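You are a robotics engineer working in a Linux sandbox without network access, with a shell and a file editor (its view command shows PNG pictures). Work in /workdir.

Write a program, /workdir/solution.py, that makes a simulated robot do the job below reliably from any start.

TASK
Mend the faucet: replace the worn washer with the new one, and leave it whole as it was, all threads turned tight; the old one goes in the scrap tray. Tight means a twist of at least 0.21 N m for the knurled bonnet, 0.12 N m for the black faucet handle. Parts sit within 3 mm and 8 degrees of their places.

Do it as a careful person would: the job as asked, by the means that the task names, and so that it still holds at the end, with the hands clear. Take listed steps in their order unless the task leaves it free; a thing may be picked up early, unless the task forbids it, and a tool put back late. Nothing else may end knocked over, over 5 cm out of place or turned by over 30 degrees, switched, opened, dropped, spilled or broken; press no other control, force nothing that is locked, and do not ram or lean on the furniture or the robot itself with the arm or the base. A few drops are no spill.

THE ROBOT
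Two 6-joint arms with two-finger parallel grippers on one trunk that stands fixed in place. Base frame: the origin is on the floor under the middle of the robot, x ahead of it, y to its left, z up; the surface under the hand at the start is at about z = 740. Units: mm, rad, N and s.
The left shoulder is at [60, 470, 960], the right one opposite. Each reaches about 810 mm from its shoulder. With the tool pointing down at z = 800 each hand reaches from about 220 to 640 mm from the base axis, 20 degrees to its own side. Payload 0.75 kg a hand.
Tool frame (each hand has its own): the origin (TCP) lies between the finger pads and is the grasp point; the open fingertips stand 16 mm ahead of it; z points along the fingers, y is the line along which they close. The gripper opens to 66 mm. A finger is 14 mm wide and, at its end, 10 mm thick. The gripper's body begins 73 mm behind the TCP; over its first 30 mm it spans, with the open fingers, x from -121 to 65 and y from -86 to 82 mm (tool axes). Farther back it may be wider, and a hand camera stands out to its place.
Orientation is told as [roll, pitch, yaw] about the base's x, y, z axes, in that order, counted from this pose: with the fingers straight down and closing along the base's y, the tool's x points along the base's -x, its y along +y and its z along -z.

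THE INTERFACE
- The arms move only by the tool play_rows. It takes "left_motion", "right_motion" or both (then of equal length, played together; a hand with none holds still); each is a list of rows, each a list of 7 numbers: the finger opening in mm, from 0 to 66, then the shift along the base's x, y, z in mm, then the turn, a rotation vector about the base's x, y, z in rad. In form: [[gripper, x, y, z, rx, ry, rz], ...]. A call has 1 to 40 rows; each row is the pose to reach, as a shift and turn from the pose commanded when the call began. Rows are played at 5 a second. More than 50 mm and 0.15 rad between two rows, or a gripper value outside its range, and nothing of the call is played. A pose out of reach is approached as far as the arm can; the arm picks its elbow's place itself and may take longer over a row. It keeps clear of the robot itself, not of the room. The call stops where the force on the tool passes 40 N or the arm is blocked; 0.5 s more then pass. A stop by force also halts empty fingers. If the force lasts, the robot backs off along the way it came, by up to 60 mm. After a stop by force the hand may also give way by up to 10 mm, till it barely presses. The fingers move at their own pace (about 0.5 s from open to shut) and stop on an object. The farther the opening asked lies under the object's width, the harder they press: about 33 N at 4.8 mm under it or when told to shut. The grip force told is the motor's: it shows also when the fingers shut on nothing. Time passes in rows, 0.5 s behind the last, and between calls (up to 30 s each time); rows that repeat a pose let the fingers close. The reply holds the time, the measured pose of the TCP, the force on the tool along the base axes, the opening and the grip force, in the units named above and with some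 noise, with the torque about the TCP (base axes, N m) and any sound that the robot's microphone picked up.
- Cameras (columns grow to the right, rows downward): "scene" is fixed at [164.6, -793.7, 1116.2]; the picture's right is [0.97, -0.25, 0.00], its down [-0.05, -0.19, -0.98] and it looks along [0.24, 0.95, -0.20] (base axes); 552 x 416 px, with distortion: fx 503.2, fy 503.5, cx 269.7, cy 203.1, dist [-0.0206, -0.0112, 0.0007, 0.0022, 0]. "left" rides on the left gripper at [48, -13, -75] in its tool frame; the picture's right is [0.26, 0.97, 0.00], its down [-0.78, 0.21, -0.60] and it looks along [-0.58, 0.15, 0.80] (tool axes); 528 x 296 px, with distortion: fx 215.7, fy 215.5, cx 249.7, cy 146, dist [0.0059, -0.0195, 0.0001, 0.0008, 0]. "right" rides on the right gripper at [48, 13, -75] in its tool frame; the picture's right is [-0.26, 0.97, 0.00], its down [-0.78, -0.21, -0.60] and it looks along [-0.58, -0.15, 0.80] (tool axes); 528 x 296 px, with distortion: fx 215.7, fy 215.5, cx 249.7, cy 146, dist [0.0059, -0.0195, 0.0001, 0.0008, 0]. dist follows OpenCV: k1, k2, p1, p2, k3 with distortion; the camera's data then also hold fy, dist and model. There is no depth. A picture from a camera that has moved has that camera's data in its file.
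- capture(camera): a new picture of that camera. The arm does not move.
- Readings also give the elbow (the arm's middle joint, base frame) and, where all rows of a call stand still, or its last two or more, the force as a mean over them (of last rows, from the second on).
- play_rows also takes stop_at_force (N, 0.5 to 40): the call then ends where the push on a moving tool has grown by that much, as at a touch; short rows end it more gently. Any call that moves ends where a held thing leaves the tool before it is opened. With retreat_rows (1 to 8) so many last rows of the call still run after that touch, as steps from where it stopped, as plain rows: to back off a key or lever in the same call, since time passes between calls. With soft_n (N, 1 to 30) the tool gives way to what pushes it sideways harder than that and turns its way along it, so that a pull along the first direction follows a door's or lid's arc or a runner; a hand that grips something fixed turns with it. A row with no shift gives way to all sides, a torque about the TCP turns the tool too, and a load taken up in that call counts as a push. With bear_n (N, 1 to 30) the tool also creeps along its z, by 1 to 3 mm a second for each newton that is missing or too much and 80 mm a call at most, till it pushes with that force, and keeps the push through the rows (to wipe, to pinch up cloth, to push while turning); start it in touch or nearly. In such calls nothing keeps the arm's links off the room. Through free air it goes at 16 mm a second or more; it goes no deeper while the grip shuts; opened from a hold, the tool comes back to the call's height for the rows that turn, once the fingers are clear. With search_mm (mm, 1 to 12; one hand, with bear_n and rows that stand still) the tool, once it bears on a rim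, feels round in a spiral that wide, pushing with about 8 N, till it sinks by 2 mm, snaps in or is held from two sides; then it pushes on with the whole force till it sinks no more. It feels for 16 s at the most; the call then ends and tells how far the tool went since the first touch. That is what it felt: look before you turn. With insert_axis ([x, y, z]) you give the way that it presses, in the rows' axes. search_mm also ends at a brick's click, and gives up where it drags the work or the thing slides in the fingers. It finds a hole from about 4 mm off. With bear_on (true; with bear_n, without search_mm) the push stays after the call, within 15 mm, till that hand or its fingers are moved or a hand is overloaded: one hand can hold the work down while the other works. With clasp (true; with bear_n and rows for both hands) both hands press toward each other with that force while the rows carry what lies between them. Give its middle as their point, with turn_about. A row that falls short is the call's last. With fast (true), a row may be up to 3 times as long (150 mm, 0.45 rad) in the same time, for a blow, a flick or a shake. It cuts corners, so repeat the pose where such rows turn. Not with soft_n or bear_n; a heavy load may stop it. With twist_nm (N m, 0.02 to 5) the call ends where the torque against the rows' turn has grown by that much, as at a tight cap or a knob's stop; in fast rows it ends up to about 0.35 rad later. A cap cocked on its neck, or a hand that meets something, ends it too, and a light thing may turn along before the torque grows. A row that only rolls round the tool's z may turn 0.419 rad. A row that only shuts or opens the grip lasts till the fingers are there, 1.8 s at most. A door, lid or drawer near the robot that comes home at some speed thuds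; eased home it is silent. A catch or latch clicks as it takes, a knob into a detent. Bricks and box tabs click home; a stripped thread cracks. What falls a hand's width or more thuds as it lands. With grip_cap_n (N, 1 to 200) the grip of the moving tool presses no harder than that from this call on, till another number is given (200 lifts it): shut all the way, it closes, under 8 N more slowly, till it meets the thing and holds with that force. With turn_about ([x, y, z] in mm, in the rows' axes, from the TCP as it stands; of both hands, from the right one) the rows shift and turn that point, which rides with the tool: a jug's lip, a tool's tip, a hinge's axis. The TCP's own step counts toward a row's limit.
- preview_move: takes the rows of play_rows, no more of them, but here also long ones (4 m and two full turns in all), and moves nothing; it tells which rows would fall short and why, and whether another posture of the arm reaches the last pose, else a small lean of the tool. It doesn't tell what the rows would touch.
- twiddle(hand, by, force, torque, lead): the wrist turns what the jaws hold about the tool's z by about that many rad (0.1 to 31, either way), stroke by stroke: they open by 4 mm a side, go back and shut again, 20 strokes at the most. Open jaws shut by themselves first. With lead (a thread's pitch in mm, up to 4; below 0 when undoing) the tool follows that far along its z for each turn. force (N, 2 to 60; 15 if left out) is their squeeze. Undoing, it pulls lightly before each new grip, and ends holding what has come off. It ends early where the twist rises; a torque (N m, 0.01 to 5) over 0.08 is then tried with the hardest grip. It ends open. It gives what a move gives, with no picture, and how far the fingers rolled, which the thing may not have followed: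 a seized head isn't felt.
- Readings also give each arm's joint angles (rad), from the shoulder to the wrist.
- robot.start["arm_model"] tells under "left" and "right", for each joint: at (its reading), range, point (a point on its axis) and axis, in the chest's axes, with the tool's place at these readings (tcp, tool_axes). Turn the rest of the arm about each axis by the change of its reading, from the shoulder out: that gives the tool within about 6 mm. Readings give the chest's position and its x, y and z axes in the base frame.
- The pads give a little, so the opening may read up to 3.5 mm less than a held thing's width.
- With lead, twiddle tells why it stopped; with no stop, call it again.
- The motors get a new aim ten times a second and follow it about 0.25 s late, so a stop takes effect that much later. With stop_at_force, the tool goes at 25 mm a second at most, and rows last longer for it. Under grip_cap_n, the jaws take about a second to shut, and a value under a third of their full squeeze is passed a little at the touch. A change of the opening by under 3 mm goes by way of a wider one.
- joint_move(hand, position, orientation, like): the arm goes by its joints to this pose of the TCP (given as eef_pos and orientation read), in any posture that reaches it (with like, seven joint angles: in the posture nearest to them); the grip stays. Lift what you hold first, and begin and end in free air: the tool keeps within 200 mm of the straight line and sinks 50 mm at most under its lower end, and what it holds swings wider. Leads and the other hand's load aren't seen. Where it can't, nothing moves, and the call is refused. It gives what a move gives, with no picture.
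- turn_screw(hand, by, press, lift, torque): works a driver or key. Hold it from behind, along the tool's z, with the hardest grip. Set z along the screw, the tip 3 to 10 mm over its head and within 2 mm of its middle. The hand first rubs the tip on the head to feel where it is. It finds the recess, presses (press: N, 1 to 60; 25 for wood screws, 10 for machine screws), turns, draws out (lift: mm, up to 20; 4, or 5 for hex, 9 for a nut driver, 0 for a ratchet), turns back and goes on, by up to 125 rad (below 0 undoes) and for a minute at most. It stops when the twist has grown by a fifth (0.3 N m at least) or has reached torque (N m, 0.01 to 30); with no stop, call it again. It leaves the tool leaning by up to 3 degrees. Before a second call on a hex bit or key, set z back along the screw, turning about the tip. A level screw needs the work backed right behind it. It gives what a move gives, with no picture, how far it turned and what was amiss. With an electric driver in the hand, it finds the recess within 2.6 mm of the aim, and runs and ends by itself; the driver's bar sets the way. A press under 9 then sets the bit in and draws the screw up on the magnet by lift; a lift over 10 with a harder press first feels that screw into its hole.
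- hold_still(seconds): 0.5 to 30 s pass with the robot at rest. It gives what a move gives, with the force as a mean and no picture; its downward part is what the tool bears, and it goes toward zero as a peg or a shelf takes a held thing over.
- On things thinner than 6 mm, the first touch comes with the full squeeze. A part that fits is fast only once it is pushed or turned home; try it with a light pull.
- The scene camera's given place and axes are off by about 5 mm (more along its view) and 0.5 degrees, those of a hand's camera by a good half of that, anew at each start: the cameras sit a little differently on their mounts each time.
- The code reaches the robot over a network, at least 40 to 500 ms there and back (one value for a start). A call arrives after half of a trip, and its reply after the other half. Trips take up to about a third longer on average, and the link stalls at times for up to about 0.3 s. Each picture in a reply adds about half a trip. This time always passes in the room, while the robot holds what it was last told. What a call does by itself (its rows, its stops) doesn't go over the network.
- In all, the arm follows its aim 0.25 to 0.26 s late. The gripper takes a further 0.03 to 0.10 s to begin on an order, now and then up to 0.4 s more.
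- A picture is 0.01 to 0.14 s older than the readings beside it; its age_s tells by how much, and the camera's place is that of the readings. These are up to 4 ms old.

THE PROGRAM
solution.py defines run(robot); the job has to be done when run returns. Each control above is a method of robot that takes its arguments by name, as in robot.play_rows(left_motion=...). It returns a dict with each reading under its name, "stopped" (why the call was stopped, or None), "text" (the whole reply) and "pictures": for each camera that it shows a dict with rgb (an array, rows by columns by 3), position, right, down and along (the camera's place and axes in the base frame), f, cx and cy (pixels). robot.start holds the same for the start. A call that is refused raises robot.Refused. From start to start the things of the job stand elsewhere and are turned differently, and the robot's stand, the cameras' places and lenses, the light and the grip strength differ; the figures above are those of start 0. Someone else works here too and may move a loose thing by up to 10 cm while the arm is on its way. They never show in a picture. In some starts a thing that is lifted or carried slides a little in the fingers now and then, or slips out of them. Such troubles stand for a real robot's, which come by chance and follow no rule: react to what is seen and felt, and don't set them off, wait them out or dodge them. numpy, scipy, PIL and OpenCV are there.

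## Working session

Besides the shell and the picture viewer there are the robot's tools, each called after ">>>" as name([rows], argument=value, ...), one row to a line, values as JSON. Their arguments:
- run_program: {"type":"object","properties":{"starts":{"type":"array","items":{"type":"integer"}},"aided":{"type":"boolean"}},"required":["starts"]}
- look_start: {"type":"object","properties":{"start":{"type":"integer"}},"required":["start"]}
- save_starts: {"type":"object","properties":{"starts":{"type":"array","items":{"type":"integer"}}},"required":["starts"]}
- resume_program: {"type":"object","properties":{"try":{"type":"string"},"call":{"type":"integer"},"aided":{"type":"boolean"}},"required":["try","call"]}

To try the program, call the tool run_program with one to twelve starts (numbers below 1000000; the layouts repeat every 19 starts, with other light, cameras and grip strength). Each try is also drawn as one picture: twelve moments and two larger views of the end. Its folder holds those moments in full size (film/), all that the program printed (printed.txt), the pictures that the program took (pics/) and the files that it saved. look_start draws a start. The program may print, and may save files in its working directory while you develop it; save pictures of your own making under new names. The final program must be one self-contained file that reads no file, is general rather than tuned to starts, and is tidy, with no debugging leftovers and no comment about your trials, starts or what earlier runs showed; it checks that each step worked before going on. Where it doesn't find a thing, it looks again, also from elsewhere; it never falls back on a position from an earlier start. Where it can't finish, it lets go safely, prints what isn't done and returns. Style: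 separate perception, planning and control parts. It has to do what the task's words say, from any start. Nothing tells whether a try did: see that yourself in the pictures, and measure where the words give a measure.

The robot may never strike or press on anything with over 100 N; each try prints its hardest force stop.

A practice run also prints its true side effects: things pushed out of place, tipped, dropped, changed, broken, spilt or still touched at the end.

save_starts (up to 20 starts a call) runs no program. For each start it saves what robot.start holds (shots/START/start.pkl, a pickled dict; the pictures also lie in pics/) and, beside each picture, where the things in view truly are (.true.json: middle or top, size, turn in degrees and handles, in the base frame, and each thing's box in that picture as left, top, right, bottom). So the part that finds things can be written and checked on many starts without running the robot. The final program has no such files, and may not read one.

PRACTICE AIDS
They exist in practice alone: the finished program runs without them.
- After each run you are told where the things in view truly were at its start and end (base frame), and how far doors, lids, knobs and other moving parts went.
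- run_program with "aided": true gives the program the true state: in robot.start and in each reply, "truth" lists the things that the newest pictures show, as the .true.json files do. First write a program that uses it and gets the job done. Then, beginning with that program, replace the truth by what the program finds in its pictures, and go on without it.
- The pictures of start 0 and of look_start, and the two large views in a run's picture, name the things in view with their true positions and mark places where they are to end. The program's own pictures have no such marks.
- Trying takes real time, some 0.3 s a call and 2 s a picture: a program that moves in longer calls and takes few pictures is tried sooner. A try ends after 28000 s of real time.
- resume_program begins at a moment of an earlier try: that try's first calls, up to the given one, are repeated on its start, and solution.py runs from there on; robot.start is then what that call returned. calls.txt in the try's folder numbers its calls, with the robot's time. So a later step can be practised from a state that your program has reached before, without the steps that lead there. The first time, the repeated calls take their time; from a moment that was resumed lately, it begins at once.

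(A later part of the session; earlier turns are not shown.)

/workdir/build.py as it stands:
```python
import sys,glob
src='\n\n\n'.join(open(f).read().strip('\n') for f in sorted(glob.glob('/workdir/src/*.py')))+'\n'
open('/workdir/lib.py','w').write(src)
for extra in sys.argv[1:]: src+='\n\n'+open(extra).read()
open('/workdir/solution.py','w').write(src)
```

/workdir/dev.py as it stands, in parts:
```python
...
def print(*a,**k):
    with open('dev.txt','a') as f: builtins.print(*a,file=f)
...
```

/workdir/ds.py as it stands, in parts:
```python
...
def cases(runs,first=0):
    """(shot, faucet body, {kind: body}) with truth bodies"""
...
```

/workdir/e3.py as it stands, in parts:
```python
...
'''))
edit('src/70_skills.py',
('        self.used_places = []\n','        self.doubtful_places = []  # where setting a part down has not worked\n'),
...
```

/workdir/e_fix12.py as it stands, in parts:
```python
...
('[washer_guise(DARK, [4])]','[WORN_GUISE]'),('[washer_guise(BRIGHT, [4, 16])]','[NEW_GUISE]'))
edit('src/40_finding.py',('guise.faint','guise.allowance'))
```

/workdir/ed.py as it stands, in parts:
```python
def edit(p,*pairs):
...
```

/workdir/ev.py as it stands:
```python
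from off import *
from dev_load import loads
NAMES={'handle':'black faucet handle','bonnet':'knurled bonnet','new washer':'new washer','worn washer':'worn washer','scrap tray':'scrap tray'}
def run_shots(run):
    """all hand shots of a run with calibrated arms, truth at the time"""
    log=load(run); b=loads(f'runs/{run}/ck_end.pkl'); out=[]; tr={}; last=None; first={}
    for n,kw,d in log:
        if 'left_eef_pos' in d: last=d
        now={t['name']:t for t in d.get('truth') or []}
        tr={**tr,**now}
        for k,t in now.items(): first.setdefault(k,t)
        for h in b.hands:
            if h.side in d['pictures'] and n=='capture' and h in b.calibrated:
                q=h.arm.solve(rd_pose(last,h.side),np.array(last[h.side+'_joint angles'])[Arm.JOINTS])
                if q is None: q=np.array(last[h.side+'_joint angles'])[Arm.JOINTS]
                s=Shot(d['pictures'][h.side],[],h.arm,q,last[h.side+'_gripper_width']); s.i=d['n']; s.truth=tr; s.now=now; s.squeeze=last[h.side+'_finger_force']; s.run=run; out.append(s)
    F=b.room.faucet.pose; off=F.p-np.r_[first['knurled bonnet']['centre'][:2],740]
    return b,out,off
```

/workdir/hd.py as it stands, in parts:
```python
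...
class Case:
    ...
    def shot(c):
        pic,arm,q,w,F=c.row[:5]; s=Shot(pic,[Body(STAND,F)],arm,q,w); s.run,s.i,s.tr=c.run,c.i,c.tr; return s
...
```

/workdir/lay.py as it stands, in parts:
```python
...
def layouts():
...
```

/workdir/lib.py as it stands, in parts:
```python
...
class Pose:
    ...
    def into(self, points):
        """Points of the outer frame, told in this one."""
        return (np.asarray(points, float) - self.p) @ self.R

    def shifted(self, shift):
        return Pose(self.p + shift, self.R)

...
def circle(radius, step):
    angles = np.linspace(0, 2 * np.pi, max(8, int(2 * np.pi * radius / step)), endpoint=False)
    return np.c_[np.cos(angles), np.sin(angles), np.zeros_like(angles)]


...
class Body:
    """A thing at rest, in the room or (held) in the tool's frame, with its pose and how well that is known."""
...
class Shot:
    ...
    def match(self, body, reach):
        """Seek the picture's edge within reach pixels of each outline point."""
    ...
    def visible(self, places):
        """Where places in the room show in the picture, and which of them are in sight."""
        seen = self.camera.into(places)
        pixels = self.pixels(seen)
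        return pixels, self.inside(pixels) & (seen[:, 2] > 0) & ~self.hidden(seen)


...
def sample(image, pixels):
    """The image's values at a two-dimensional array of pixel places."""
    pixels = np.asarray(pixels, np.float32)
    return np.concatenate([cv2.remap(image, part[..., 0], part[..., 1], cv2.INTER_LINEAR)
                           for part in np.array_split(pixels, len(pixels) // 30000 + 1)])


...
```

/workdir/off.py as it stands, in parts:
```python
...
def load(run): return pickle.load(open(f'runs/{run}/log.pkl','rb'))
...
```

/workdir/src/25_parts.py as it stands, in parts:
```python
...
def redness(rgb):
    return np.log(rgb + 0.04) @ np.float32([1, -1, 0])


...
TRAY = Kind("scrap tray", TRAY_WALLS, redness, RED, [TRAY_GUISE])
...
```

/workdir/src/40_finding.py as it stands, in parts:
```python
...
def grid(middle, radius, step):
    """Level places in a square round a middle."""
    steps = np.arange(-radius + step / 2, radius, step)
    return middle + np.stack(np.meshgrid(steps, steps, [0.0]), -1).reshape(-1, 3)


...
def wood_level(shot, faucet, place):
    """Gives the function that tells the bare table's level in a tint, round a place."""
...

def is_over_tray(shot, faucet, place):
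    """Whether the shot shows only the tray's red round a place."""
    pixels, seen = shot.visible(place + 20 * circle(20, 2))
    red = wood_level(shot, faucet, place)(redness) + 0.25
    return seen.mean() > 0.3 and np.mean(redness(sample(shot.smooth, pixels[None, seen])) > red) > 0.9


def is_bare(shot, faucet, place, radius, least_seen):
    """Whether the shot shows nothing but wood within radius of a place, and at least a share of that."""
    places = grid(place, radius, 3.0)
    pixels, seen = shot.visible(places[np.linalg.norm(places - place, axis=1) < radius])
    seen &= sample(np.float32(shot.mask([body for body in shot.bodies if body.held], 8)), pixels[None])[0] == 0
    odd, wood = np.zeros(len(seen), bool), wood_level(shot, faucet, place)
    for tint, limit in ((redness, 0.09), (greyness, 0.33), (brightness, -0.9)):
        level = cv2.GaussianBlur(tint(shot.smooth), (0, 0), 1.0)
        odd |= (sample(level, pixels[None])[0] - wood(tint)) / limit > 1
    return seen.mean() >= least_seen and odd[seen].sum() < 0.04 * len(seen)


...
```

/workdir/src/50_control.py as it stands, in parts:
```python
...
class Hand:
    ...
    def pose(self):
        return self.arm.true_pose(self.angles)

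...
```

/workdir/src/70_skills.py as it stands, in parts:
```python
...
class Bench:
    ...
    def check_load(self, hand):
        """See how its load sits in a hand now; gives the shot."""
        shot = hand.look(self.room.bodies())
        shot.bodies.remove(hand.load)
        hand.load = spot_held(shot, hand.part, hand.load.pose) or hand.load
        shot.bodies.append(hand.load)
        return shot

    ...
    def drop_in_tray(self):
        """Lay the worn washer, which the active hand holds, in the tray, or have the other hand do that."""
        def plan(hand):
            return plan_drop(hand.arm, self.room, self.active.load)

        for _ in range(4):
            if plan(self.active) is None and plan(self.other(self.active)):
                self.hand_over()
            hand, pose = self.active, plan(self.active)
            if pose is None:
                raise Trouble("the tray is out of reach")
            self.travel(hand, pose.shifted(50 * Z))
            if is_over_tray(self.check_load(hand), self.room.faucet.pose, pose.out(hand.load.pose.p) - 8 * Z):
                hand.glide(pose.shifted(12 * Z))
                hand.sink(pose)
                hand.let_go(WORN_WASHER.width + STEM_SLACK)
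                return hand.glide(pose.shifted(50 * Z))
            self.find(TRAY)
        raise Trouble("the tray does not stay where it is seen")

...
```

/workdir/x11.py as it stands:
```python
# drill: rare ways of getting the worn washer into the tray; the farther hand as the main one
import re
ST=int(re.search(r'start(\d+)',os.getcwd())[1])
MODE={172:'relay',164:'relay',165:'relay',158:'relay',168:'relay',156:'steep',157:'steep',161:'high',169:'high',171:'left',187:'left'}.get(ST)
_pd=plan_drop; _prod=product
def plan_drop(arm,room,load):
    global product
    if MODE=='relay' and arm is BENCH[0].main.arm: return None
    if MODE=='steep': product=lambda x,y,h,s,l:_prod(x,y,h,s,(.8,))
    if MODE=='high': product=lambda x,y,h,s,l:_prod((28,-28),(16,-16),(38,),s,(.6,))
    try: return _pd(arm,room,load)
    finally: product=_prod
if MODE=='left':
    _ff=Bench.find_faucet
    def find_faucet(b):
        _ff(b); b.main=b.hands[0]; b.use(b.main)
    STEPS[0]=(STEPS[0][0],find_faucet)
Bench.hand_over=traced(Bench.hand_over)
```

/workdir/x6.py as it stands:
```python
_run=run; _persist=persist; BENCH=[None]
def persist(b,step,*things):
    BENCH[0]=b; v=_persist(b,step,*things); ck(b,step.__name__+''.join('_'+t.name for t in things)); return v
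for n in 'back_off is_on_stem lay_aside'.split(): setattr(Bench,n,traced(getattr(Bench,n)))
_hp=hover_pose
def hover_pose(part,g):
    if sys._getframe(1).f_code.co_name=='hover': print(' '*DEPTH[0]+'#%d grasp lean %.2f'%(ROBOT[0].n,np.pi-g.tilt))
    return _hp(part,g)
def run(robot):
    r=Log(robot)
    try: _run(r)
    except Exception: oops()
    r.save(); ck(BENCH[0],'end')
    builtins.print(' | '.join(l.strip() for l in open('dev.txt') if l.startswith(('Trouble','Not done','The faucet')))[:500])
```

```bash
cd /workdir && cat > t84.py <<'EOF'
from ds import *
import re,sys
R=[d for d in sorted(os.listdir('runs')) if d[:3] in sys.argv[1:] and os.path.exists(f'runs/{d}/log.pkl') and os.path.exists(f'runs/{d}/ck_end.pkl')]
calls={}
for d in R:
    for l in open(f'runs/{d}/dev.txt'):
        m=re.match(r'\s*#(\d+) is_over_tray\(<.*?> \[(.*?)\]\) -> (\w+)',l)
        if m and sum(k[0]==d for k in calls)<2: calls[d,int(m[1])]=(np.array(m[2].split(),float),m[3])
def test(s,F,T,place,ring):
    if ring: pts=place+20*circle(20,2)
    else:
        pts=T.out([(x,y,22) for x in range(-44,45,4) for y in range(-32,33,4)])
        pts=pts[np.linalg.norm((pts-place)[:,:2],axis=1)<35]
    px,seen=s.visible(pts); red=wood_level(s,F.pose,place)(redness)+.25
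    ok=redness(sample(s.smooth,px[None]))[0]>red
    return seen.mean(), (ok[seen].mean() if seen.any() else 0)
for d in R:
  if not any(k[0]==d for k in calls): continue
  for s,F,B in cases([d],20):
    if (s.run,s.i) in calls:
        place,res=calls[s.run,s.i]; T=B[TRAY].pose
        out=[]
        for ring in (1,0):
            s.bodies=[F,s.fingers]+list(B.values())
            o='%.2f/%.2f'%test(s,F,T,place,ring); bad=0;n=0; worst=0
            for sh in grid(np.zeros(3),100,6):
                # the program believes the tray is at T+sh; would the washer miss the real one?
                loc=T.into(place+sh); miss=max(abs(loc[0])-46,abs(loc[1])-33)
                if miss>0 and miss<25:
                    s.bodies=[F,s.fingers]+[v for k,v in B.items() if k is not TRAY]+[Body(TRAY.solids,T.shifted(sh))]
                    if n%5==0:
                        a,b=test(s,F,T.shifted(sh),place+sh,ring); bad+=a>.3 and b>.9
                    n+=1
            out.append(o+' passed-wrongly %d/%d'%(bad,n//5))
        print(s.run,s.i,res,T.into(place).round(),*out,flush=True)
EOF
OMP_NUM_THREADS=1 timeout 550 python t84.py 029 028
```

```text
028_start133 137 True [-12.  -2.   6.] 1.00/1.00 passed-wrongly 6/57 0.90/1.00 passed-wrongly 2/57
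028_start140 146 True [ 1. -2.  7.] 0.84/1.00 passed-wrongly 8/57 0.75/1.00 passed-wrongly 3/57
028_start141 149 True [1. 3. 4.] 0.95/1.00 passed-wrongly 10/57 0.82/0.98 passed-wrongly 5/57
028_start148 150 True [-1. -2.  4.] 0.81/1.00 passed-wrongly 10/58 0.73/1.00 passed-wrongly 5/58
028_start149 142 True [ 10. -12.   7.] 1.00/1.00 passed-wrongly 5/58 0.98/1.00 passed-wrongly 2/58
028_start150 149 True [ 1.  2. 10.] 0.55/0.97 passed-wrongly 0/57 0.64/0.98 passed-wrongly 0/57
028_start151 156 True [-1. -2.  6.] 0.90/0.98 passed-wrongly 3/57 0.81/0.97 passed-wrongly 2/57
028_start153 141 True [-1. -1.  7.] 0.82/1.00 passed-wrongly 4/56 0.75/0.99 passed-wrongly 2/56
028_start154 143 True [-0.  1.  5.] 0.79/1.00 passed-wrongly 7/58 0.70/1.00 passed-wrongly 2/58
028_start155 138 True [ 1. -2.  6.] 0.89/1.00 passed-wrongly 1/57 0.78/1.00 passed-wrongly 0/57
028_start160 150 True [2. 2. 5.] 0.87/1.00 passed-wrongly 10/58 0.79/0.97 passed-wrongly 1/58
028_start179 164 True [2. 2. 4.] 0.84/1.00 passed-wrongly 10/57 0.75/0.99 passed-wrongly 9/57
029_start156 146 True [-4. -0. 20.] 0.61/1.00 passed-wrongly 0/58 0.66/1.00 passed-wrongly 0/58
029_start157 139 True [-1. -1. 21.] 0.44/1.00 passed-wrongly 0/58 0.44/1.00 passed-wrongly 0/58
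029_start158 181 True [-1.  1. 12.] 1.00/1.00 passed-wrongly 7/60 0.93/1.00 passed-wrongly 3/60
029_start161 140 False [30. 22. 33.] 0.66/0.68 passed-wrongly 0/57 0.22/1.00 passed-wrongly 0/57
029_start161 144 False [29. 21. 35.] 0.68/0.64 passed-wrongly 0/54 0.21/1.00 passed-wrongly 0/54
029_start164 197 True [ 1. -0.  6.] 1.00/1.00 passed-wrongly 10/57 0.92/1.00 passed-wrongly 1/57
029_start165 301 True [ 0. -2.  6.] 0.79/1.00 passed-wrongly 4/57 0.69/0.99 passed-wrongly 1/57
029_start168 259 True [0. 1. 9.] 1.00/1.00 passed-wrongly 5/58 0.98/1.00 passed-wrongly 0/58
029_start169 142 False [-28. -14.  35.] 0.87/0.78 passed-wrongly 0/57 0.51/1.00 passed-wrongly 0/57
029_start169 146 True [-28. -14.  32.] 0.74/1.00 passed-wrongly 0/57 0.42/1.00 passed-wrongly 0/57
029_start172 272 True [2. 4. 7.] 1.00/1.00 passed-wrongly 7/59 1.00/1.00 passed-wrongly 4/59
029_start174 142 True [ 1. -2.  9.] 0.77/1.00 passed-wrongly 9/58 0.73/1.00 passed-wrongly 9/58
```

```bash
cd /workdir && sed -e 's/        pts=pts\[np.linalg.norm.*$//' -e 's/for ring in (1,0)/for ring in (0,)/' -e 's/bad+=a>.3 and/bad+=a>.15 and/' t84.py > t85.py && OMP_NUM_THREADS=1 timeout 550 python t85.py 029 028
```

```text
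028_start133 137 True [-12.  -2.   6.] 0.74/1.00 passed-wrongly 5/57
028_start140 146 True [ 1. -2.  7.] 0.76/1.00 passed-wrongly 0/57
028_start141 149 True [1. 3. 4.] 0.81/0.99 passed-wrongly 6/57
028_start148 150 True [-1. -2.  4.] 0.73/1.00 passed-wrongly 4/58
028_start149 142 True [ 10. -12.   7.] 0.85/1.00 passed-wrongly 5/58
028_start150 149 True [ 1.  2. 10.] 0.66/0.99 passed-wrongly 0/57
028_start151 156 True [-1. -2.  6.] 0.76/0.98 passed-wrongly 4/57
028_start153 141 True [-1. -1.  7.] 0.70/0.99 passed-wrongly 4/56
028_start154 143 True [-0.  1.  5.] 0.69/1.00 passed-wrongly 2/58
028_start155 138 True [ 1. -2.  6.] 0.76/1.00 passed-wrongly 0/57
028_start160 150 True [2. 2. 5.] 0.77/0.98 passed-wrongly 5/58
028_start179 164 True [2. 2. 4.] 0.75/0.99 passed-wrongly 5/57
029_start156 146 True [-4. -0. 20.] 0.62/1.00 passed-wrongly 0/58
029_start157 139 True [-1. -1. 21.] 0.47/1.00 passed-wrongly 0/58
029_start158 181 True [-1.  1. 12.] 0.86/1.00 passed-wrongly 4/60
029_start161 140 False [30. 22. 33.] 0.07/1.00 passed-wrongly 0/57
029_start161 144 False [29. 21. 35.] 0.08/1.00 passed-wrongly 0/54
029_start164 197 True [ 1. -0.  6.] 0.82/1.00 passed-wrongly 2/57
029_start165 301 True [ 0. -2.  6.] 0.67/0.99 passed-wrongly 0/57
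029_start168 259 True [0. 1. 9.] 0.76/1.00 passed-wrongly 4/58
029_start169 142 False [-28. -14.  35.] 0.21/1.00 passed-wrongly 0/57
029_start169 146 True [-28. -14.  32.] 0.17/1.00 passed-wrongly 0/57
029_start172 272 True [2. 4. 7.] 0.95/1.00 passed-wrongly 3/59
029_start174 142 True [ 1. -2.  9.] 0.70/1.00 passed-wrongly 6/58
```

```bash
cd /workdir && cat > e_fix13.py <<'EOF'
from ed import edit
edit('src/40_finding.py',
(('def is_over_tray(','def is_bare('),
'''def is_over_tray(shot, faucet, tray, place):
    """Whether the shot shows only red where the tray's mouth is taken to be, round a place."""
    mouth = tray.out([(x, y, 22) for x in range(-44, 45, 4) for y in range(-32, 33, 4)])
    pixels, seen = shot.visible(mouth[np.linalg.norm((mouth - place)[:, :2], axis=1) < 35])
    red = wood_level(shot, faucet, place)(redness) + 0.25
    return seen.mean() > 0.15 and np.mean(redness(sample(shot.smooth, pixels[None, seen])) > red) > 0.9


'''))
edit('src/70_skills.py',
('''            if is_over_tray(self.check_load(hand), self.room.faucet.pose, pose.out(hand.load.pose.p) - 8 * Z):
''','''            shot = self.check_load(hand)
            if is_over_tray(shot, self.room.faucet.pose, self.room.things[TRAY].pose, pose.out(hand.load.pose.p)):
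'''))
EOF
python e_fix13.py && python build.py && python lint.py | tail -2; grep -n "Trouble\|settle\|Not done" runs/029_start171/dev.txt | tail -30 | cut -c1-220
```

```text
unknown attrs {'Refused', 'capture', 'standard_normal', 'simplices', 'default_rng', 'neighbors', 'joint_move', 'play_rows'}
long lines 0 120 lines 2097
21:  #69 settle [ 6.3  3.4  2.8  3.5  1.1  3.  15.4] stretch 1
24:Trouble: something is in the left hand's way.
31:  #87 settle [6.6 1.3 1.2 1.1 1.5 0.9] stretch 1
34:  #100 settle [ 2.2  3.5  1.5 22.2  3.6  2.4  5.   2.9 24.4] stretch 2
37:Trouble: something is in the left hand's way.
46:Trouble: there is no free way for the hand.
56:Trouble: the left hand has been stopped on its way.
62:  #144 settle [4.  4.7 4.5 6.  1.5 3.2 3.8 7.3] stretch 2
65:Trouble: something is in the left hand's way.
74:Trouble: something is in the left hand's way.
80:Not done: taking the handle off; taking the bonnet off; putting the worn washer in the tray; putting the new washer in; screwing the bonnet on tight; screwing the handle on tight.
```

```bash
cd /workdir && cat lay.py | head -30; ls shots | head -30 | tr '\n' ' '; python - <<'EOF'
import json,glob,numpy as np
for s in range(19):
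    f=glob.glob(f'shots/{s}/pics/*scene*.true.json') or glob.glob(f'shots/{s}/*scene*.true.json')
    if not f: print(s,'none'); continue
    d=json.load(open(f[0]))
    if s==0: print(str(d)[:600])
    break
EOF
```

```text
from off import *
import glob
def layouts():
    if os.path.exists('v/layouts.pkl'): return pickle.load(open('v/layouts.pkl','rb'))
    L={}
    for st in range(19):
        tr={}
        for f in glob.glob(f'shots/{st}/pics/*.true.json'):
            for t in json.load(open(f))['things']: tr[t['name']]=t
        for run in sorted(glob.glob(f'runs/01[1246]_start{st}')):
            for n,kw,d in load(run[5:])[:40]:
                for t in d.get('truth') or []: tr.setdefault(t['name'],t)
        L[st]=tr
    pickle.dump(L,open('v/layouts.pkl','wb')); return L
if __name__=='__main__':
    ims=[]
    for st,tr in layouts().items():
        im=np.full((230,340,3),255,np.uint8); s=.42
        P=lambda p:(int(170-p[1]*s),int(230-(p[0]-150)*s))
        for y,c in ((470,(0,0,255)),(-470,(0,150,0))):
            for r in (590,): cv2.circle(im,P((60,y)),int(r*s),c,1)
        F=np.array(tr['knurled bonnet']['centre'][:2])
        cv2.line(im,P((F[0]-230,-400)),P((F[0]-230,400)),(150,150,150))
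        cv2.rectangle(im,P(F+(0,-50)),P(F+(100,50)),(0,0,0),1); cv2.line(im,P(F),P(F-(47,0)),(0,0,0),4)
        for k,t in tr.items():
            if k in('knurled bonnet','black faucet handle','scrap','leaflet') or 'size' not in t: continue
            c=np.array(t.get('centre') or t['top'])[:2]; a=np.radians(t.get('yaw',0)); R=turn(a*Z)[:2,:2]; h=np.array(t['size'][:2])/2
            if h.max()>100: continue
            col={'scrap tray':(255,0,0),'new washer':(0,0,255),'washer block':(200,120,0)}.get(k,(130,130,130))
            cv2.polylines(im,[np.array([P(c+R@(h*q)) for q in((1,1),(1,-1),(-1,-1),(-1,1))])],True,col,2 if k=='new washer' else 1)
0 1 10 100 101 102 103 104 105 106 107 108 109 11 110 111 119 12 120 121 122 123 124 125 126 127 128 129 13 130 {'time_s': 0.0, 'things': [{'name': 'new washer', 'centre': [317.0, 173.0, 756.0], 'size': [20.0, 19.0, 8.0], 'yaw': -67.0, 'tilt': 0, 'foot_top_z': [752.0, 760.0], 'box': [223, 279, 233, 286]}, {'name': 'knurled bonnet', 'centre': [400.0, -10.0, 854.0], 'size': [30.0, 30.0, 20.0], 'yaw': -90.0, 'tilt': 0, 'foot_top_z': [844.0, 864.0], 'box': [284, 252, 301, 268]}, {'name': 'black faucet handle', 'centre': [400.0, -10.0, 917.0], 'size': [28.0, 28.0, 74.0], 'yaw': -90.0, 'tilt': 0, 'foot_top_z': [880.0, 954.0], 'box': [285, 201, 301, 247]}, {'name': 'scrap', 'top': [375.0, -119.0, 744.0], 'size
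```

```bash
cd /workdir && python - <<'EOF'
import pickle,numpy as np
L=pickle.load(open('v/layouts.pkl','rb'))
for st,tr in L.items():
    F=np.array(tr['knurled bonnet']['centre'][:2])
    d=[np.hypot(F[0]-60,F[1]-y) for y in (470,-470)]
    w=np.array(tr['new washer']['centre']) if 'new washer' in tr else None
    t=np.array(tr['scrap tray'].get('centre')) if 'scrap tray' in tr else None
    print(st,F,np.round(d),'washer',None if w is None else (w[:2]-F).round(),'tray',None if t is None else (t[:2]-F).round(), tr['knurled bonnet']['yaw'])
EOF
```

```text
0 [400. -10.] [588. 572.] washer [-83. 183.] tray [ -25. -109.] -90.0
1 [400.  40.] [548. 613.] washer [-42. 181.] tray [-65.  51.] -90.0
2 [400. -60.] [630. 533.] washer [ -8. 189.] tray [  21. -167.] -90.0
3 [ 500. -160.] [768. 538.] washer [ 28. 181.] tray [  -2. -128.] -90.0
4 [ 450. -110.] [699. 531.] washer [-32. 168.] tray [-59.  13.] -90.0
5 [ 400. -110.] [672. 495.] washer [-70.  32.] tray [  33. -193.] -90.0
6 [ 500. -110.] [728. 569.] washer [-45. 187.] tray [-106.    7.] -90.0
7 [400. -60.] [630. 533.] washer [-20. 140.] tray [  42. -192.] -90.0
8 [ 500. -110.] [728. 569.] washer [-93.  56.] tray [ -83. -134.] -90.0
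9 [450. -60.] [658. 566.] washer [ 53. 129.] tray [  61. -176.] -90.0
10 [450. -60.] [658. 566.] washer [-70. 149.] tray [  27. -193.] -90.0
11 [ 450. -110.] [699. 531.] washer [-154.   97.] tray [  -9. -161.] -90.0
12 [400. -10.] [588. 572.] washer [ 75. 121.] tray [-50.   8.] -90.0
13 [450. -60.] [658. 566.] washer [-10. 192.] tray [-101.   53.] -90.0
14 [ 400. -160.] [716. 460.] washer [-32. 116.] tray [  82. -196.] -90.0
15 [ 500. -110.] [728. 569.] washer [-91.  55.] tray [   1. -139.] -90.0
16 [400. -10.] [588. 572.] washer [-44. 182.] tray [-54. -27.] -90.0
17 [400. -60.] [630. 533.] washer [-47.  93.] tray [  7. -70.] -90.0
18 [ 500. -110.] [728. 569.] washer [-87. 155.] tray [-44. -88.] -90.0
```

```bash
cd /workdir && sed -i "s/,171:'left',187:'left'//" x11.py && python build.py dev.py x6.py x11.py && cp -r src src_ctx12a && du -sh runs && df -h . | tail -1
```

```text
5.3G	runs
/dev/vda        252G  7.2G   74G   9% /
```

>>> run_program(starts=[158,161,169,172,164,165,168,157,180,181,183,185], aided=true)

```text
start 158: the program ran to its end; ended at 959 s after 403 calls; force stops 0; side effects: none; picture: runs/030_start158/film.png
truly, at the start (base frame, mm): new washer middle [455.0, 77.0, 756.0], turned -70.0 degrees; knurled bonnet middle [500.0, -110.0, 854.0], turned -90.0 degrees; black faucet handle middle [500.0, -110.0, 917.0], turned -90.0 degrees; scrap top [394.0, -103.0, 744.0], turned 90.0 degrees; washer block middle [455.0, 77.0, 749.0], turned -70.0 degrees; scrap tray middle [394.0, -103.0, 751.0], turned 90.0 degrees; yellow pressure knob middle [360.0, 295.0, 747.0], turned 90.0 degrees; blue relief valve middle [470.0, 280.0, 754.0], turned 90.0 degrees
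truly, at the end (base frame, mm): new washer middle [501.0, -110.0, 856.0], turned -84.0 degrees; knurled bonnet middle [500.0, -110.0, 854.0], turned -94.0 degrees; black faucet handle middle [500.0, -110.0, 917.0], turned -81.0 degrees; worn washer middle [396.0, -107.0, 748.0], turned -45.0 degrees; scrap top [394.0, -103.0, 744.0], turned 90.0 degrees; keg lid middle [470.0, 370.0, 749.0], turned 90.0 degrees; blue relief valve middle [470.0, 280.0, 754.0], turned 90.0 degrees; valve rest middle [470.0, 280.0, 745.0], turned -90.0 degrees
The faucet is mended.

start 161: the program ran to its end; ended at 1060 s after 406 calls; force stops 0; side effects: none; picture: runs/030_start161/film.png
truly, at the start (base frame, mm): new washer middle [503.0, 69.0, 756.0], turned -77.0 degrees; knurled bonnet middle [450.0, -60.0, 854.0], turned -90.0 degrees; black faucet handle middle [450.0, -60.0, 917.0], turned -90.0 degrees; scrap top [511.0, -236.0, 744.0], turned -64.0 degrees; scrap tray middle [511.0, -236.0, 751.0], turned -64.0 degrees; washer block middle [503.0, 69.0, 749.0], turned -77.0 degrees; yellow pressure knob middle [310.0, 345.0, 747.0], turned 90.0 degrees
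truly, at the end (base frame, mm): new washer middle [450.0, -60.0, 856.0], turned -157.0 degrees; black faucet handle middle [450.0, -60.0, 917.0], turned -59.0 degrees; worn washer middle [528.0, -264.0, 748.0], turned -142.0 degrees; scrap top [511.0, -236.0, 744.0], turned -64.0 degrees; valve rest middle [420.0, 330.0, 745.0], turned -90.0 degrees; grey gas regulator middle [535.0, 335.0, 772.0], turned -90.0 degrees; scrap tray middle [511.0, -236.0, 751.0], turned -64.0 degrees
The faucet is mended.

start 169: the program ran to its end; ended at 976 s after 334 calls; force stops 0; side effects: none; picture: runs/030_start169/film.png
truly, at the start (base frame, mm): new washer middle [353.0, 33.0, 756.0], turned -51.0 degrees; knurled bonnet middle [400.0, -60.0, 854.0], turned -90.0 degrees; black faucet handle middle [400.0, -60.0, 917.0], turned -90.0 degrees; scrap top [407.0, -130.0, 748.0], turned -168.0 degrees; washer block middle [353.0, 33.0, 749.0], turned -51.0 degrees; scrap tray middle [407.0, -130.0, 755.0], turned -168.0 degrees
truly, at the end (base frame, mm): new washer middle [400.0, -60.0, 856.0], turned -105.0 degrees; knurled bonnet middle [400.0, -60.0, 854.0], turned -85.0 degrees; black faucet handle middle [400.0, -60.0, 917.0], turned -73.0 degrees; worn washer middle [439.0, -99.0, 755.0], turned -70.0 degrees; scrap top [407.0, -130.0, 748.0], turned -168.0 degrees; teal tap handle middle [260.0, 430.0, 767.0], turned 90.0 degrees; yellow pressure knob middle [260.0, 345.0, 747.0], turned 90.0 degrees; blue relief valve middle [370.0, 330.0, 754.0], turned 90.0 degrees; keg lid middle [370.0, 420.0, 749.0], turned 90.0 degrees; valve rest middle [370.0, 330.0, 745.0], turned -90.0 degrees; mini keg middle [400.0, 600.0,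 843.0], turned -90.0 degrees; grey gas regulator middle [485.0, 335.0, 772.0], turned -90.0 degrees; scrap tray middle [407.0, -130.0, 755.0], turned -168.0 degrees
The faucet is mended.

start 172: the program ran to its end; ended at 1207 s after 449 calls; force stops 0; side effects: none; picture: runs/030_start172/film.png
truly, at the start (base frame, mm): new washer middle [358.0, 221.0, 756.0], turned -102.0 degrees; knurled bonnet middle [400.0, 40.0, 854.0], turned -90.0 degrees; black faucet handle middle [400.0, 40.0, 917.0], turned -90.0 degrees; scrap top [335.0, 91.0, 744.0], turned -91.0 degrees; scrap tray middle [335.0, 91.0, 751.0], turned -91.0 degrees; washer block middle [358.0, 221.0, 749.0], turned -102.0 degrees; blue relief valve middle [370.0, 430.0, 754.0], turned 90.0 degrees
truly, at the end (base frame, mm): knurled bonnet middle [400.0, 40.0, 854.0], turned -108.0 degrees; black faucet handle middle [400.0, 40.0, 917.0], turned -80.0 degrees; worn washer middle [341.0, 91.0, 748.0], turned -39.0 degrees; scrap top [335.0, 91.0, 744.0], turned -91.0 degrees; yellow pressure knob middle [260.0, 445.0, 747.0], turned 90.0 degrees; teal tap handle middle [260.0, 530.0, 767.0], turned 90.0 degrees; blue relief valve middle [370.0, 430.0, 754.0], turned 90.0 degrees; valve rest middle [370.0, 430.0, 745.0], turned -90.0 degrees; keg lid middle [370.0, 520.0, 749.0], turned 90.0 degrees; washer block middle [359.0, 219.0, 749.0], turned -102.0 degrees; grey gas regulator middle [485.0, 435.0, 772.0], turned -90.0 degrees; black beer tap middle [474.0, 520.0, 772.0], turned -90.0 degrees
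Trouble: the worn washer is not as it was seen. | The faucet is mended.

start 164: the program ran to its end; ended at 1297 s after 506 calls; force stops 0; side effects: none; picture: runs/030_start164/film.png
truly, at the start (base frame, mm): new washer middle [475.0, 111.0, 756.0], turned -69.0 degrees; knurled bonnet middle [400.0, -10.0, 854.0], turned -90.0 degrees; black faucet handle middle [400.0, -10.0, 917.0], turned -90.0 degrees; scrap top [350.0, -2.0, 747.0], turned -175.0 degrees; scrap tray middle [350.0, -2.0, 754.0], turned -175.0 degrees; washer block middle [475.0, 111.0, 749.0], turned -69.0 degrees
truly, at the end (base frame, mm): new washer middle [399.0, -10.0, 856.0], turned -128.0 degrees; knurled bonnet middle [400.0, -10.0, 854.0], turned -125.0 degrees; black faucet handle middle [400.0, -10.0, 917.0], turned -53.0 degrees; worn washer middle [338.0, -4.0, 751.0], turned 154.0 degrees; scrap top [350.0, -2.0, 747.0], turned -175.0 degrees; teal tap handle middle [260.0, 480.0, 767.0], turned 90.0 degrees; yellow pressure knob middle [260.0, 395.0, 747.0], turned 90.0 degrees; blue relief valve middle [370.0, 380.0, 754.0], turned 90.0 degrees; valve rest middle [370.0, 380.0, 745.0], turned -90.0 degrees; keg lid middle [370.0, 470.0, 749.0], turned 90.0 degrees; grey gas regulator middle [485.0, 385.0, 772.0], turned -90.0 degrees; black beer tap middle [474.0, 470.0, 772.0], turned -90.0 degrees; mini keg middle [400.0, 650.0, 843.0], turned -90.0 degrees
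Trouble: the new washer is not as it was seen. | The faucet is mended.

start 165: the program ran to its end; ended at 1130 s after 399 calls; force stops 0; side effects: none; picture: runs/030_start165/film.png
truly, at the start (base frame, mm): new washer middle [440.0, 132.0, 756.0], turned -84.0 degrees; knurled bonnet middle [450.0, -60.0, 854.0], turned -90.0 degrees; black faucet handle middle [450.0, -60.0, 917.0], turned -90.0 degrees; scrap top [349.0, -7.0, 744.0], turned -157.0 degrees; scrap tray middle [349.0, -7.0, 751.0], turned -157.0 degrees; washer block middle [440.0, 132.0, 749.0], turned -84.0 degrees; yellow pressure knob middle [310.0, 345.0, 747.0], turned 90.0 degrees; blue relief valve middle [420.0, 330.0, 754.0], turned 90.0 degrees; valve rest middle [420.0, 330.0, 745.0], turned -90.0 degrees
truly, at the end (base frame, mm): new washer middle [449.0, -60.0, 856.0], turned -32.0 degrees; knurled bonnet middle [450.0, -60.0, 854.0], turned -87.0 degrees; black faucet handle middle [450.0, -60.0, 917.0], turned -92.0 degrees; worn washer middle [348.0, -8.0, 748.0], turned 142.0 degrees; scrap top [349.0, -7.0, 744.0], turned -157.0 degrees; teal tap handle middle [310.0, 430.0, 767.0], turned 90.0 degrees; yellow pressure knob middle [310.0, 345.0, 747.0], turned 90.0 degrees; blue relief valve middle [420.0, 330.0, 754.0], turned 90.0 degrees; keg lid middle [420.0, 420.0, 749.0], turned 90.0 degrees; valve rest middle [420.0, 330.0, 745.0], turned -90.0 degrees; mini keg middle [450.0, 600.0, 843.0], turned -90.0 degrees; grey gas regulator middle [535.0, 335.0, 772.0], turned -90.0 degrees; black beer tap middle [524.0, 420.0, 772.0], turned -90.0 degrees
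The faucet is mended.

start 168: the program ran to its end; ended at 1105 s after 420 calls; force stops 0; side effects: none; picture: runs/030_start168/film.png
truly, at the start (base frame, mm): new washer middle [356.0, 172.0, 756.0], turned -96.0 degrees; knurled bonnet middle [400.0, -10.0, 854.0], turned -90.0 degrees; black faucet handle middle [400.0, -10.0, 917.0], turned -90.0 degrees; scrap top [346.0, -37.0, 747.0], turned 17.0 degrees; scrap tray middle [345.0, -37.0, 754.0], turned 17.0 degrees; washer block middle [356.0, 172.0, 749.0], turned -96.0 degrees; blue relief valve middle [370.0, 380.0, 754.0], turned 90.0 degrees
truly, at the end (base frame, mm): new washer middle [400.0, -9.0, 856.0], turned 168.0 degrees; knurled bonnet middle [400.0, -10.0, 854.0], turned -91.0 degrees; black faucet handle middle [400.0, -10.0, 917.0], turned -129.0 degrees; worn washer middle [335.0, -36.0, 751.0], turned 59.0 degrees; scrap top [346.0, -37.0, 747.0], turned 17.0 degrees; teal tap handle middle [260.0, 480.0, 767.0], turned 90.0 degrees; yellow pressure knob middle [260.0, 395.0, 747.0], turned 90.0 degrees; blue relief valve middle [370.0, 380.0, 754.0], turned 90.0 degrees; valve rest middle [370.0, 380.0, 745.0], turned -90.0 degrees; keg lid middle [370.0, 470.0, 749.0], turned 90.0 degrees; grey gas regulator middle [485.0, 385.0, 772.0], turned -90.0 degrees; washer block middle [357.0, 173.0, 749.0], turned -96.0 degrees; mini keg middle [400.0, 650.0, 843.0], turned -90.0 degrees
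The faucet is mended.

start 157: the program ran to its end; ended at 885 s after 335 calls; force stops 0; side effects: none; picture: runs/030_start157/film.png
truly, at the start (base frame, mm): new washer middle [330.0, -78.0, 756.0], turned -109.0 degrees; knurled bonnet middle [400.0, -110.0, 854.0], turned -90.0 degrees; black faucet handle middle [400.0, -110.0, 917.0], turned -90.0 degrees; scrap top [433.0, -303.0, 744.0], turned -61.0 degrees; mini keg middle [400.0, 550.0, 843.0], turned -90.0 degrees; teal tap handle middle [260.0, 380.0, 767.0], turned 90.0 degrees; keg lid middle [370.0, 370.0, 749.0], turned 90.0 degrees; black beer tap middle [474.0, 370.0, 772.0], turned -90.0 degrees; yellow pressure knob middle [260.0, 295.0, 747.0], turned 90.0 degrees; blue relief valve middle [370.0, 280.0, 754.0], turned 90.0 degrees
truly, at the end (base frame, mm): new washer middle [400.0, -110.0, 856.0], turned 144.0 degrees; knurled bonnet middle [400.0, -110.0, 854.0], turned -87.0 degrees; black faucet handle middle [400.0, -110.0, 917.0], turned -91.0 degrees; scrap top [433.0, -303.0, 744.0], turned -61.0 degrees; teal tap handle middle [260.0, 380.0, 767.0], turned 90.0 degrees; yellow pressure knob middle [260.0, 295.0, 747.0], turned 90.0 degrees; keg lid middle [370.0, 370.0, 749.0], turned 90.0 degrees; blue relief valve middle [370.0, 280.0, 754.0], turned 90.0 degrees; mini keg middle [400.0, 550.0, 843.0], turned -90.0 degrees; valve rest middle [370.0, 280.0, 745.0], turned -90.0 degrees; scrap tray middle [433.0, -303.0, 751.0], turned -61.0 degrees; black beer tap middle [474.0, 370.0, 772.0], turned -90.0 degrees; grey gas regulator middle [485.0, 285.0, 772.0], turned -90.0 degrees
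The faucet is mended.

start 180: the program ran to its end; ended at 1146 s after 425 calls; force stops 0; side effects: none; picture: runs/030_start180/film.png
truly, at the start (base frame, mm): new washer middle [503.0, 69.0, 756.0], turned -77.0 degrees; knurled bonnet middle [450.0, -60.0, 854.0], turned -90.0 degrees; black faucet handle middle [450.0, -60.0, 917.0], turned -90.0 degrees; scrap top [511.0, -236.0, 744.0], turned -64.0 degrees; washer block middle [503.0, 69.0, 749.0], turned -77.0 degrees; yellow pressure knob middle [310.0, 345.0, 747.0], turned 90.0 degrees; blue relief valve middle [420.0, 330.0, 754.0], turned 90.0 degrees; valve rest middle [420.0, 330.0, 745.0], turned -90.0 degrees
truly, at the end (base frame, mm): new washer middle [450.0, -59.0, 856.0], turned -155.0 degrees; knurled bonnet middle [450.0, -60.0, 854.0], turned -10.0 degrees; black faucet handle middle [450.0, -60.0, 917.0], turned -41.0 degrees; worn washer middle [514.0, -235.0, 748.0], turned 28.0 degrees; scrap top [511.0, -236.0, 744.0], turned -64.0 degrees; teal tap handle middle [310.0, 430.0, 767.0], turned 90.0 degrees; yellow pressure knob middle [310.0, 345.0, 747.0], turned 90.0 degrees; blue relief valve middle [420.0, 330.0, 754.0], turned 90.0 degrees; keg lid middle [420.0, 420.0, 749.0], turned 90.0 degrees; valve rest middle [420.0, 330.0, 745.0], turned -90.0 degrees; mini keg middle [450.0, 600.0, 843.0], turned -90.0 degrees; grey gas regulator middle [535.0, 335.0, 772.0], turned -90.0 degrees; black beer tap middle [524.0, 420.0, 772.0], turned -90.0 degrees; scrap tray middle [511.0, -236.0, 751.0], turned -64.0 degrees
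Trouble: the bonnet has slipped out of the fingers. | Trouble: the fingers have missed the bonnet. | The faucet is mended.

start 181: the program ran to its end; ended at 872 s after 351 calls; force stops 0; side effects: none; picture: runs/030_start181/film.png
truly, at the start (base frame, mm): new washer middle [380.0, 89.0, 756.0], turned -71.0 degrees; knurled bonnet middle [450.0, -60.0, 854.0], turned -90.0 degrees; black faucet handle middle [450.0, -60.0, 917.0], turned -90.0 degrees; scrap top [477.0, -253.0, 744.0], turned -123.0 degrees; washer block middle [380.0, 89.0, 749.0], turned -71.0 degrees; scrap tray middle [477.0, -253.0, 751.0], turned -123.0 degrees; yellow pressure knob middle [310.0, 345.0, 747.0], turned 90.0 degrees; blue relief valve middle [420.0, 330.0, 754.0], turned 90.0 degrees
truly, at the end (base frame, mm): new washer middle [450.0, -59.0, 856.0], turned -85.0 degrees; knurled bonnet middle [450.0, -60.0, 854.0], turned -91.0 degrees; black faucet handle middle [450.0, -60.0, 917.0], turned -42.0 degrees; worn washer middle [484.0, -252.0, 748.0], turned 5.0 degrees; scrap top [477.0, -253.0, 744.0], turned -123.0 degrees; teal tap handle middle [310.0, 430.0, 767.0], turned 90.0 degrees; yellow pressure knob middle [310.0, 345.0, 747.0], turned 90.0 degrees; blue relief valve middle [420.0, 330.0, 754.0], turned 90.0 degrees; keg lid middle [420.0, 420.0, 749.0], turned 90.0 degrees; valve rest middle [420.0, 330.0, 745.0], turned -90.0 degrees; mini keg middle [450.0, 600.0, 843.0], turned -90.0 degrees; black beer tap middle [524.0, 420.0, 772.0], turned -90.0 degrees; grey gas regulator middle [535.0, 335.0, 772.0], turned -90.0 degrees; scrap tray middle [477.0, -253.0, 751.0], turned -123.0 degrees
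The faucet is mended.

start 183: the program ran to its end; ended at 1088 s after 415 calls; force stops 0; side effects: none; picture: runs/030_start183/film.png
truly, at the start (base frame, mm): new washer middle [475.0, 111.0, 756.0], turned -69.0 degrees; knurled bonnet middle [400.0, -10.0, 854.0], turned -90.0 degrees; black faucet handle middle [400.0, -10.0, 917.0], turned -90.0 degrees; scrap top [350.0, -2.0, 747.0], turned -175.0 degrees; scrap tray middle [350.0, -2.0, 754.0], turned -175.0 degrees; washer block middle [475.0, 111.0, 749.0], turned -69.0 degrees
truly, at the end (base frame, mm): new washer middle [399.0, -10.0, 856.0], turned -86.0 degrees; knurled bonnet middle [400.0, -10.0, 854.0], turned -103.0 degrees; black faucet handle middle [400.0, -10.0, 917.0], turned -67.0 degrees; worn washer middle [338.0, -2.0, 751.0], turned -108.0 degrees; scrap top [350.0, -2.0, 747.0], turned -175.0 degrees; teal tap handle middle [260.0, 480.0, 767.0], turned 90.0 degrees; yellow pressure knob middle [260.0, 395.0, 747.0], turned 90.0 degrees; blue relief valve middle [370.0, 380.0, 754.0], turned 90.0 degrees; valve rest middle [370.0, 380.0, 745.0], turned -90.0 degrees; keg lid middle [370.0, 470.0, 749.0], turned 90.0 degrees; grey gas regulator middle [485.0, 385.0, 772.0], turned -90.0 degrees; black beer tap middle [474.0, 470.0, 772.0], turned -90.0 degrees; mini keg middle [400.0, 650.0, 843.0], turned -90.0 degrees
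The faucet is mended.

start 185: the program ran to its end; ended at 873 s after 344 calls; force stops 0; side effects: none; picture: runs/030_start185/film.png
truly, at the start (base frame, mm): new washer middle [368.0, -44.0, 756.0], turned -95.0 degrees; knurled bonnet middle [400.0, -160.0, 854.0], turned -90.0 degrees; black faucet handle middle [400.0, -160.0, 917.0], turned -90.0 degrees; scrap top [482.0, -356.0, 744.0], turned -112.0 degrees; mini keg middle [400.0, 500.0, 843.0], turned -90.0 degrees; leaflet middle [724.0, 500.0, 973.0], turned -90.0 degrees; black beer tap middle [474.0, 320.0, 772.0], turned -90.0 degrees; keg lid middle [370.0, 320.0, 749.0], turned 90.0 degrees; scrap tray middle [482.0, -356.0, 751.0], turned -112.0 degrees; grey gas regulator middle [485.0, 235.0, 772.0], turned -90.0 degrees; blue relief valve middle [370.0, 230.0, 754.0], turned 90.0 degrees; valve rest middle [370.0, 230.0, 745.0], turned -90.0 degrees; leaflet riser middle [725.0, 500.0, 790.0], turned -90.0 degrees; washer block middle [368.0, -44.0, 749.0], turned -95.0 degrees; lid gasket middle [260.0, 690.0, 743.0], turned -90.0 degrees; tube stand middle [480.0, 740.0, 754.0], turned -90.0 degrees
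truly, at the end (base frame, mm): new washer middle [400.0, -160.0, 856.0], turned -106.0 degrees; knurled bonnet middle [400.0, -160.0, 854.0], turned -92.0 degrees; black faucet handle middle [400.0, -160.0, 917.0], turned -85.0 degrees; worn washer middle [485.0, -358.0, 748.0], turned 18.0 degrees; scrap top [482.0, -356.0, 744.0], turned -112.0 degrees; mini keg middle [400.0, 500.0, 843.0], turned -90.0 degrees; keg lid middle [370.0, 320.0, 749.0], turned 90.0 degrees; yellow pressure knob middle [260.0, 245.0, 747.0], turned 90.0 degrees; blue relief valve middle [370.0, 230.0, 754.0], turned 90.0 degrees; valve rest middle [370.0, 230.0, 745.0], turned -90.0 degrees; black beer tap middle [474.0, 320.0, 772.0], turned -90.0 degrees; scrap tray middle [482.0, -356.0, 751.0], turned -112.0 degrees; grey gas regulator middle [485.0, 235.0, 772.0], turned -90.0 degrees
The faucet is mended.
```

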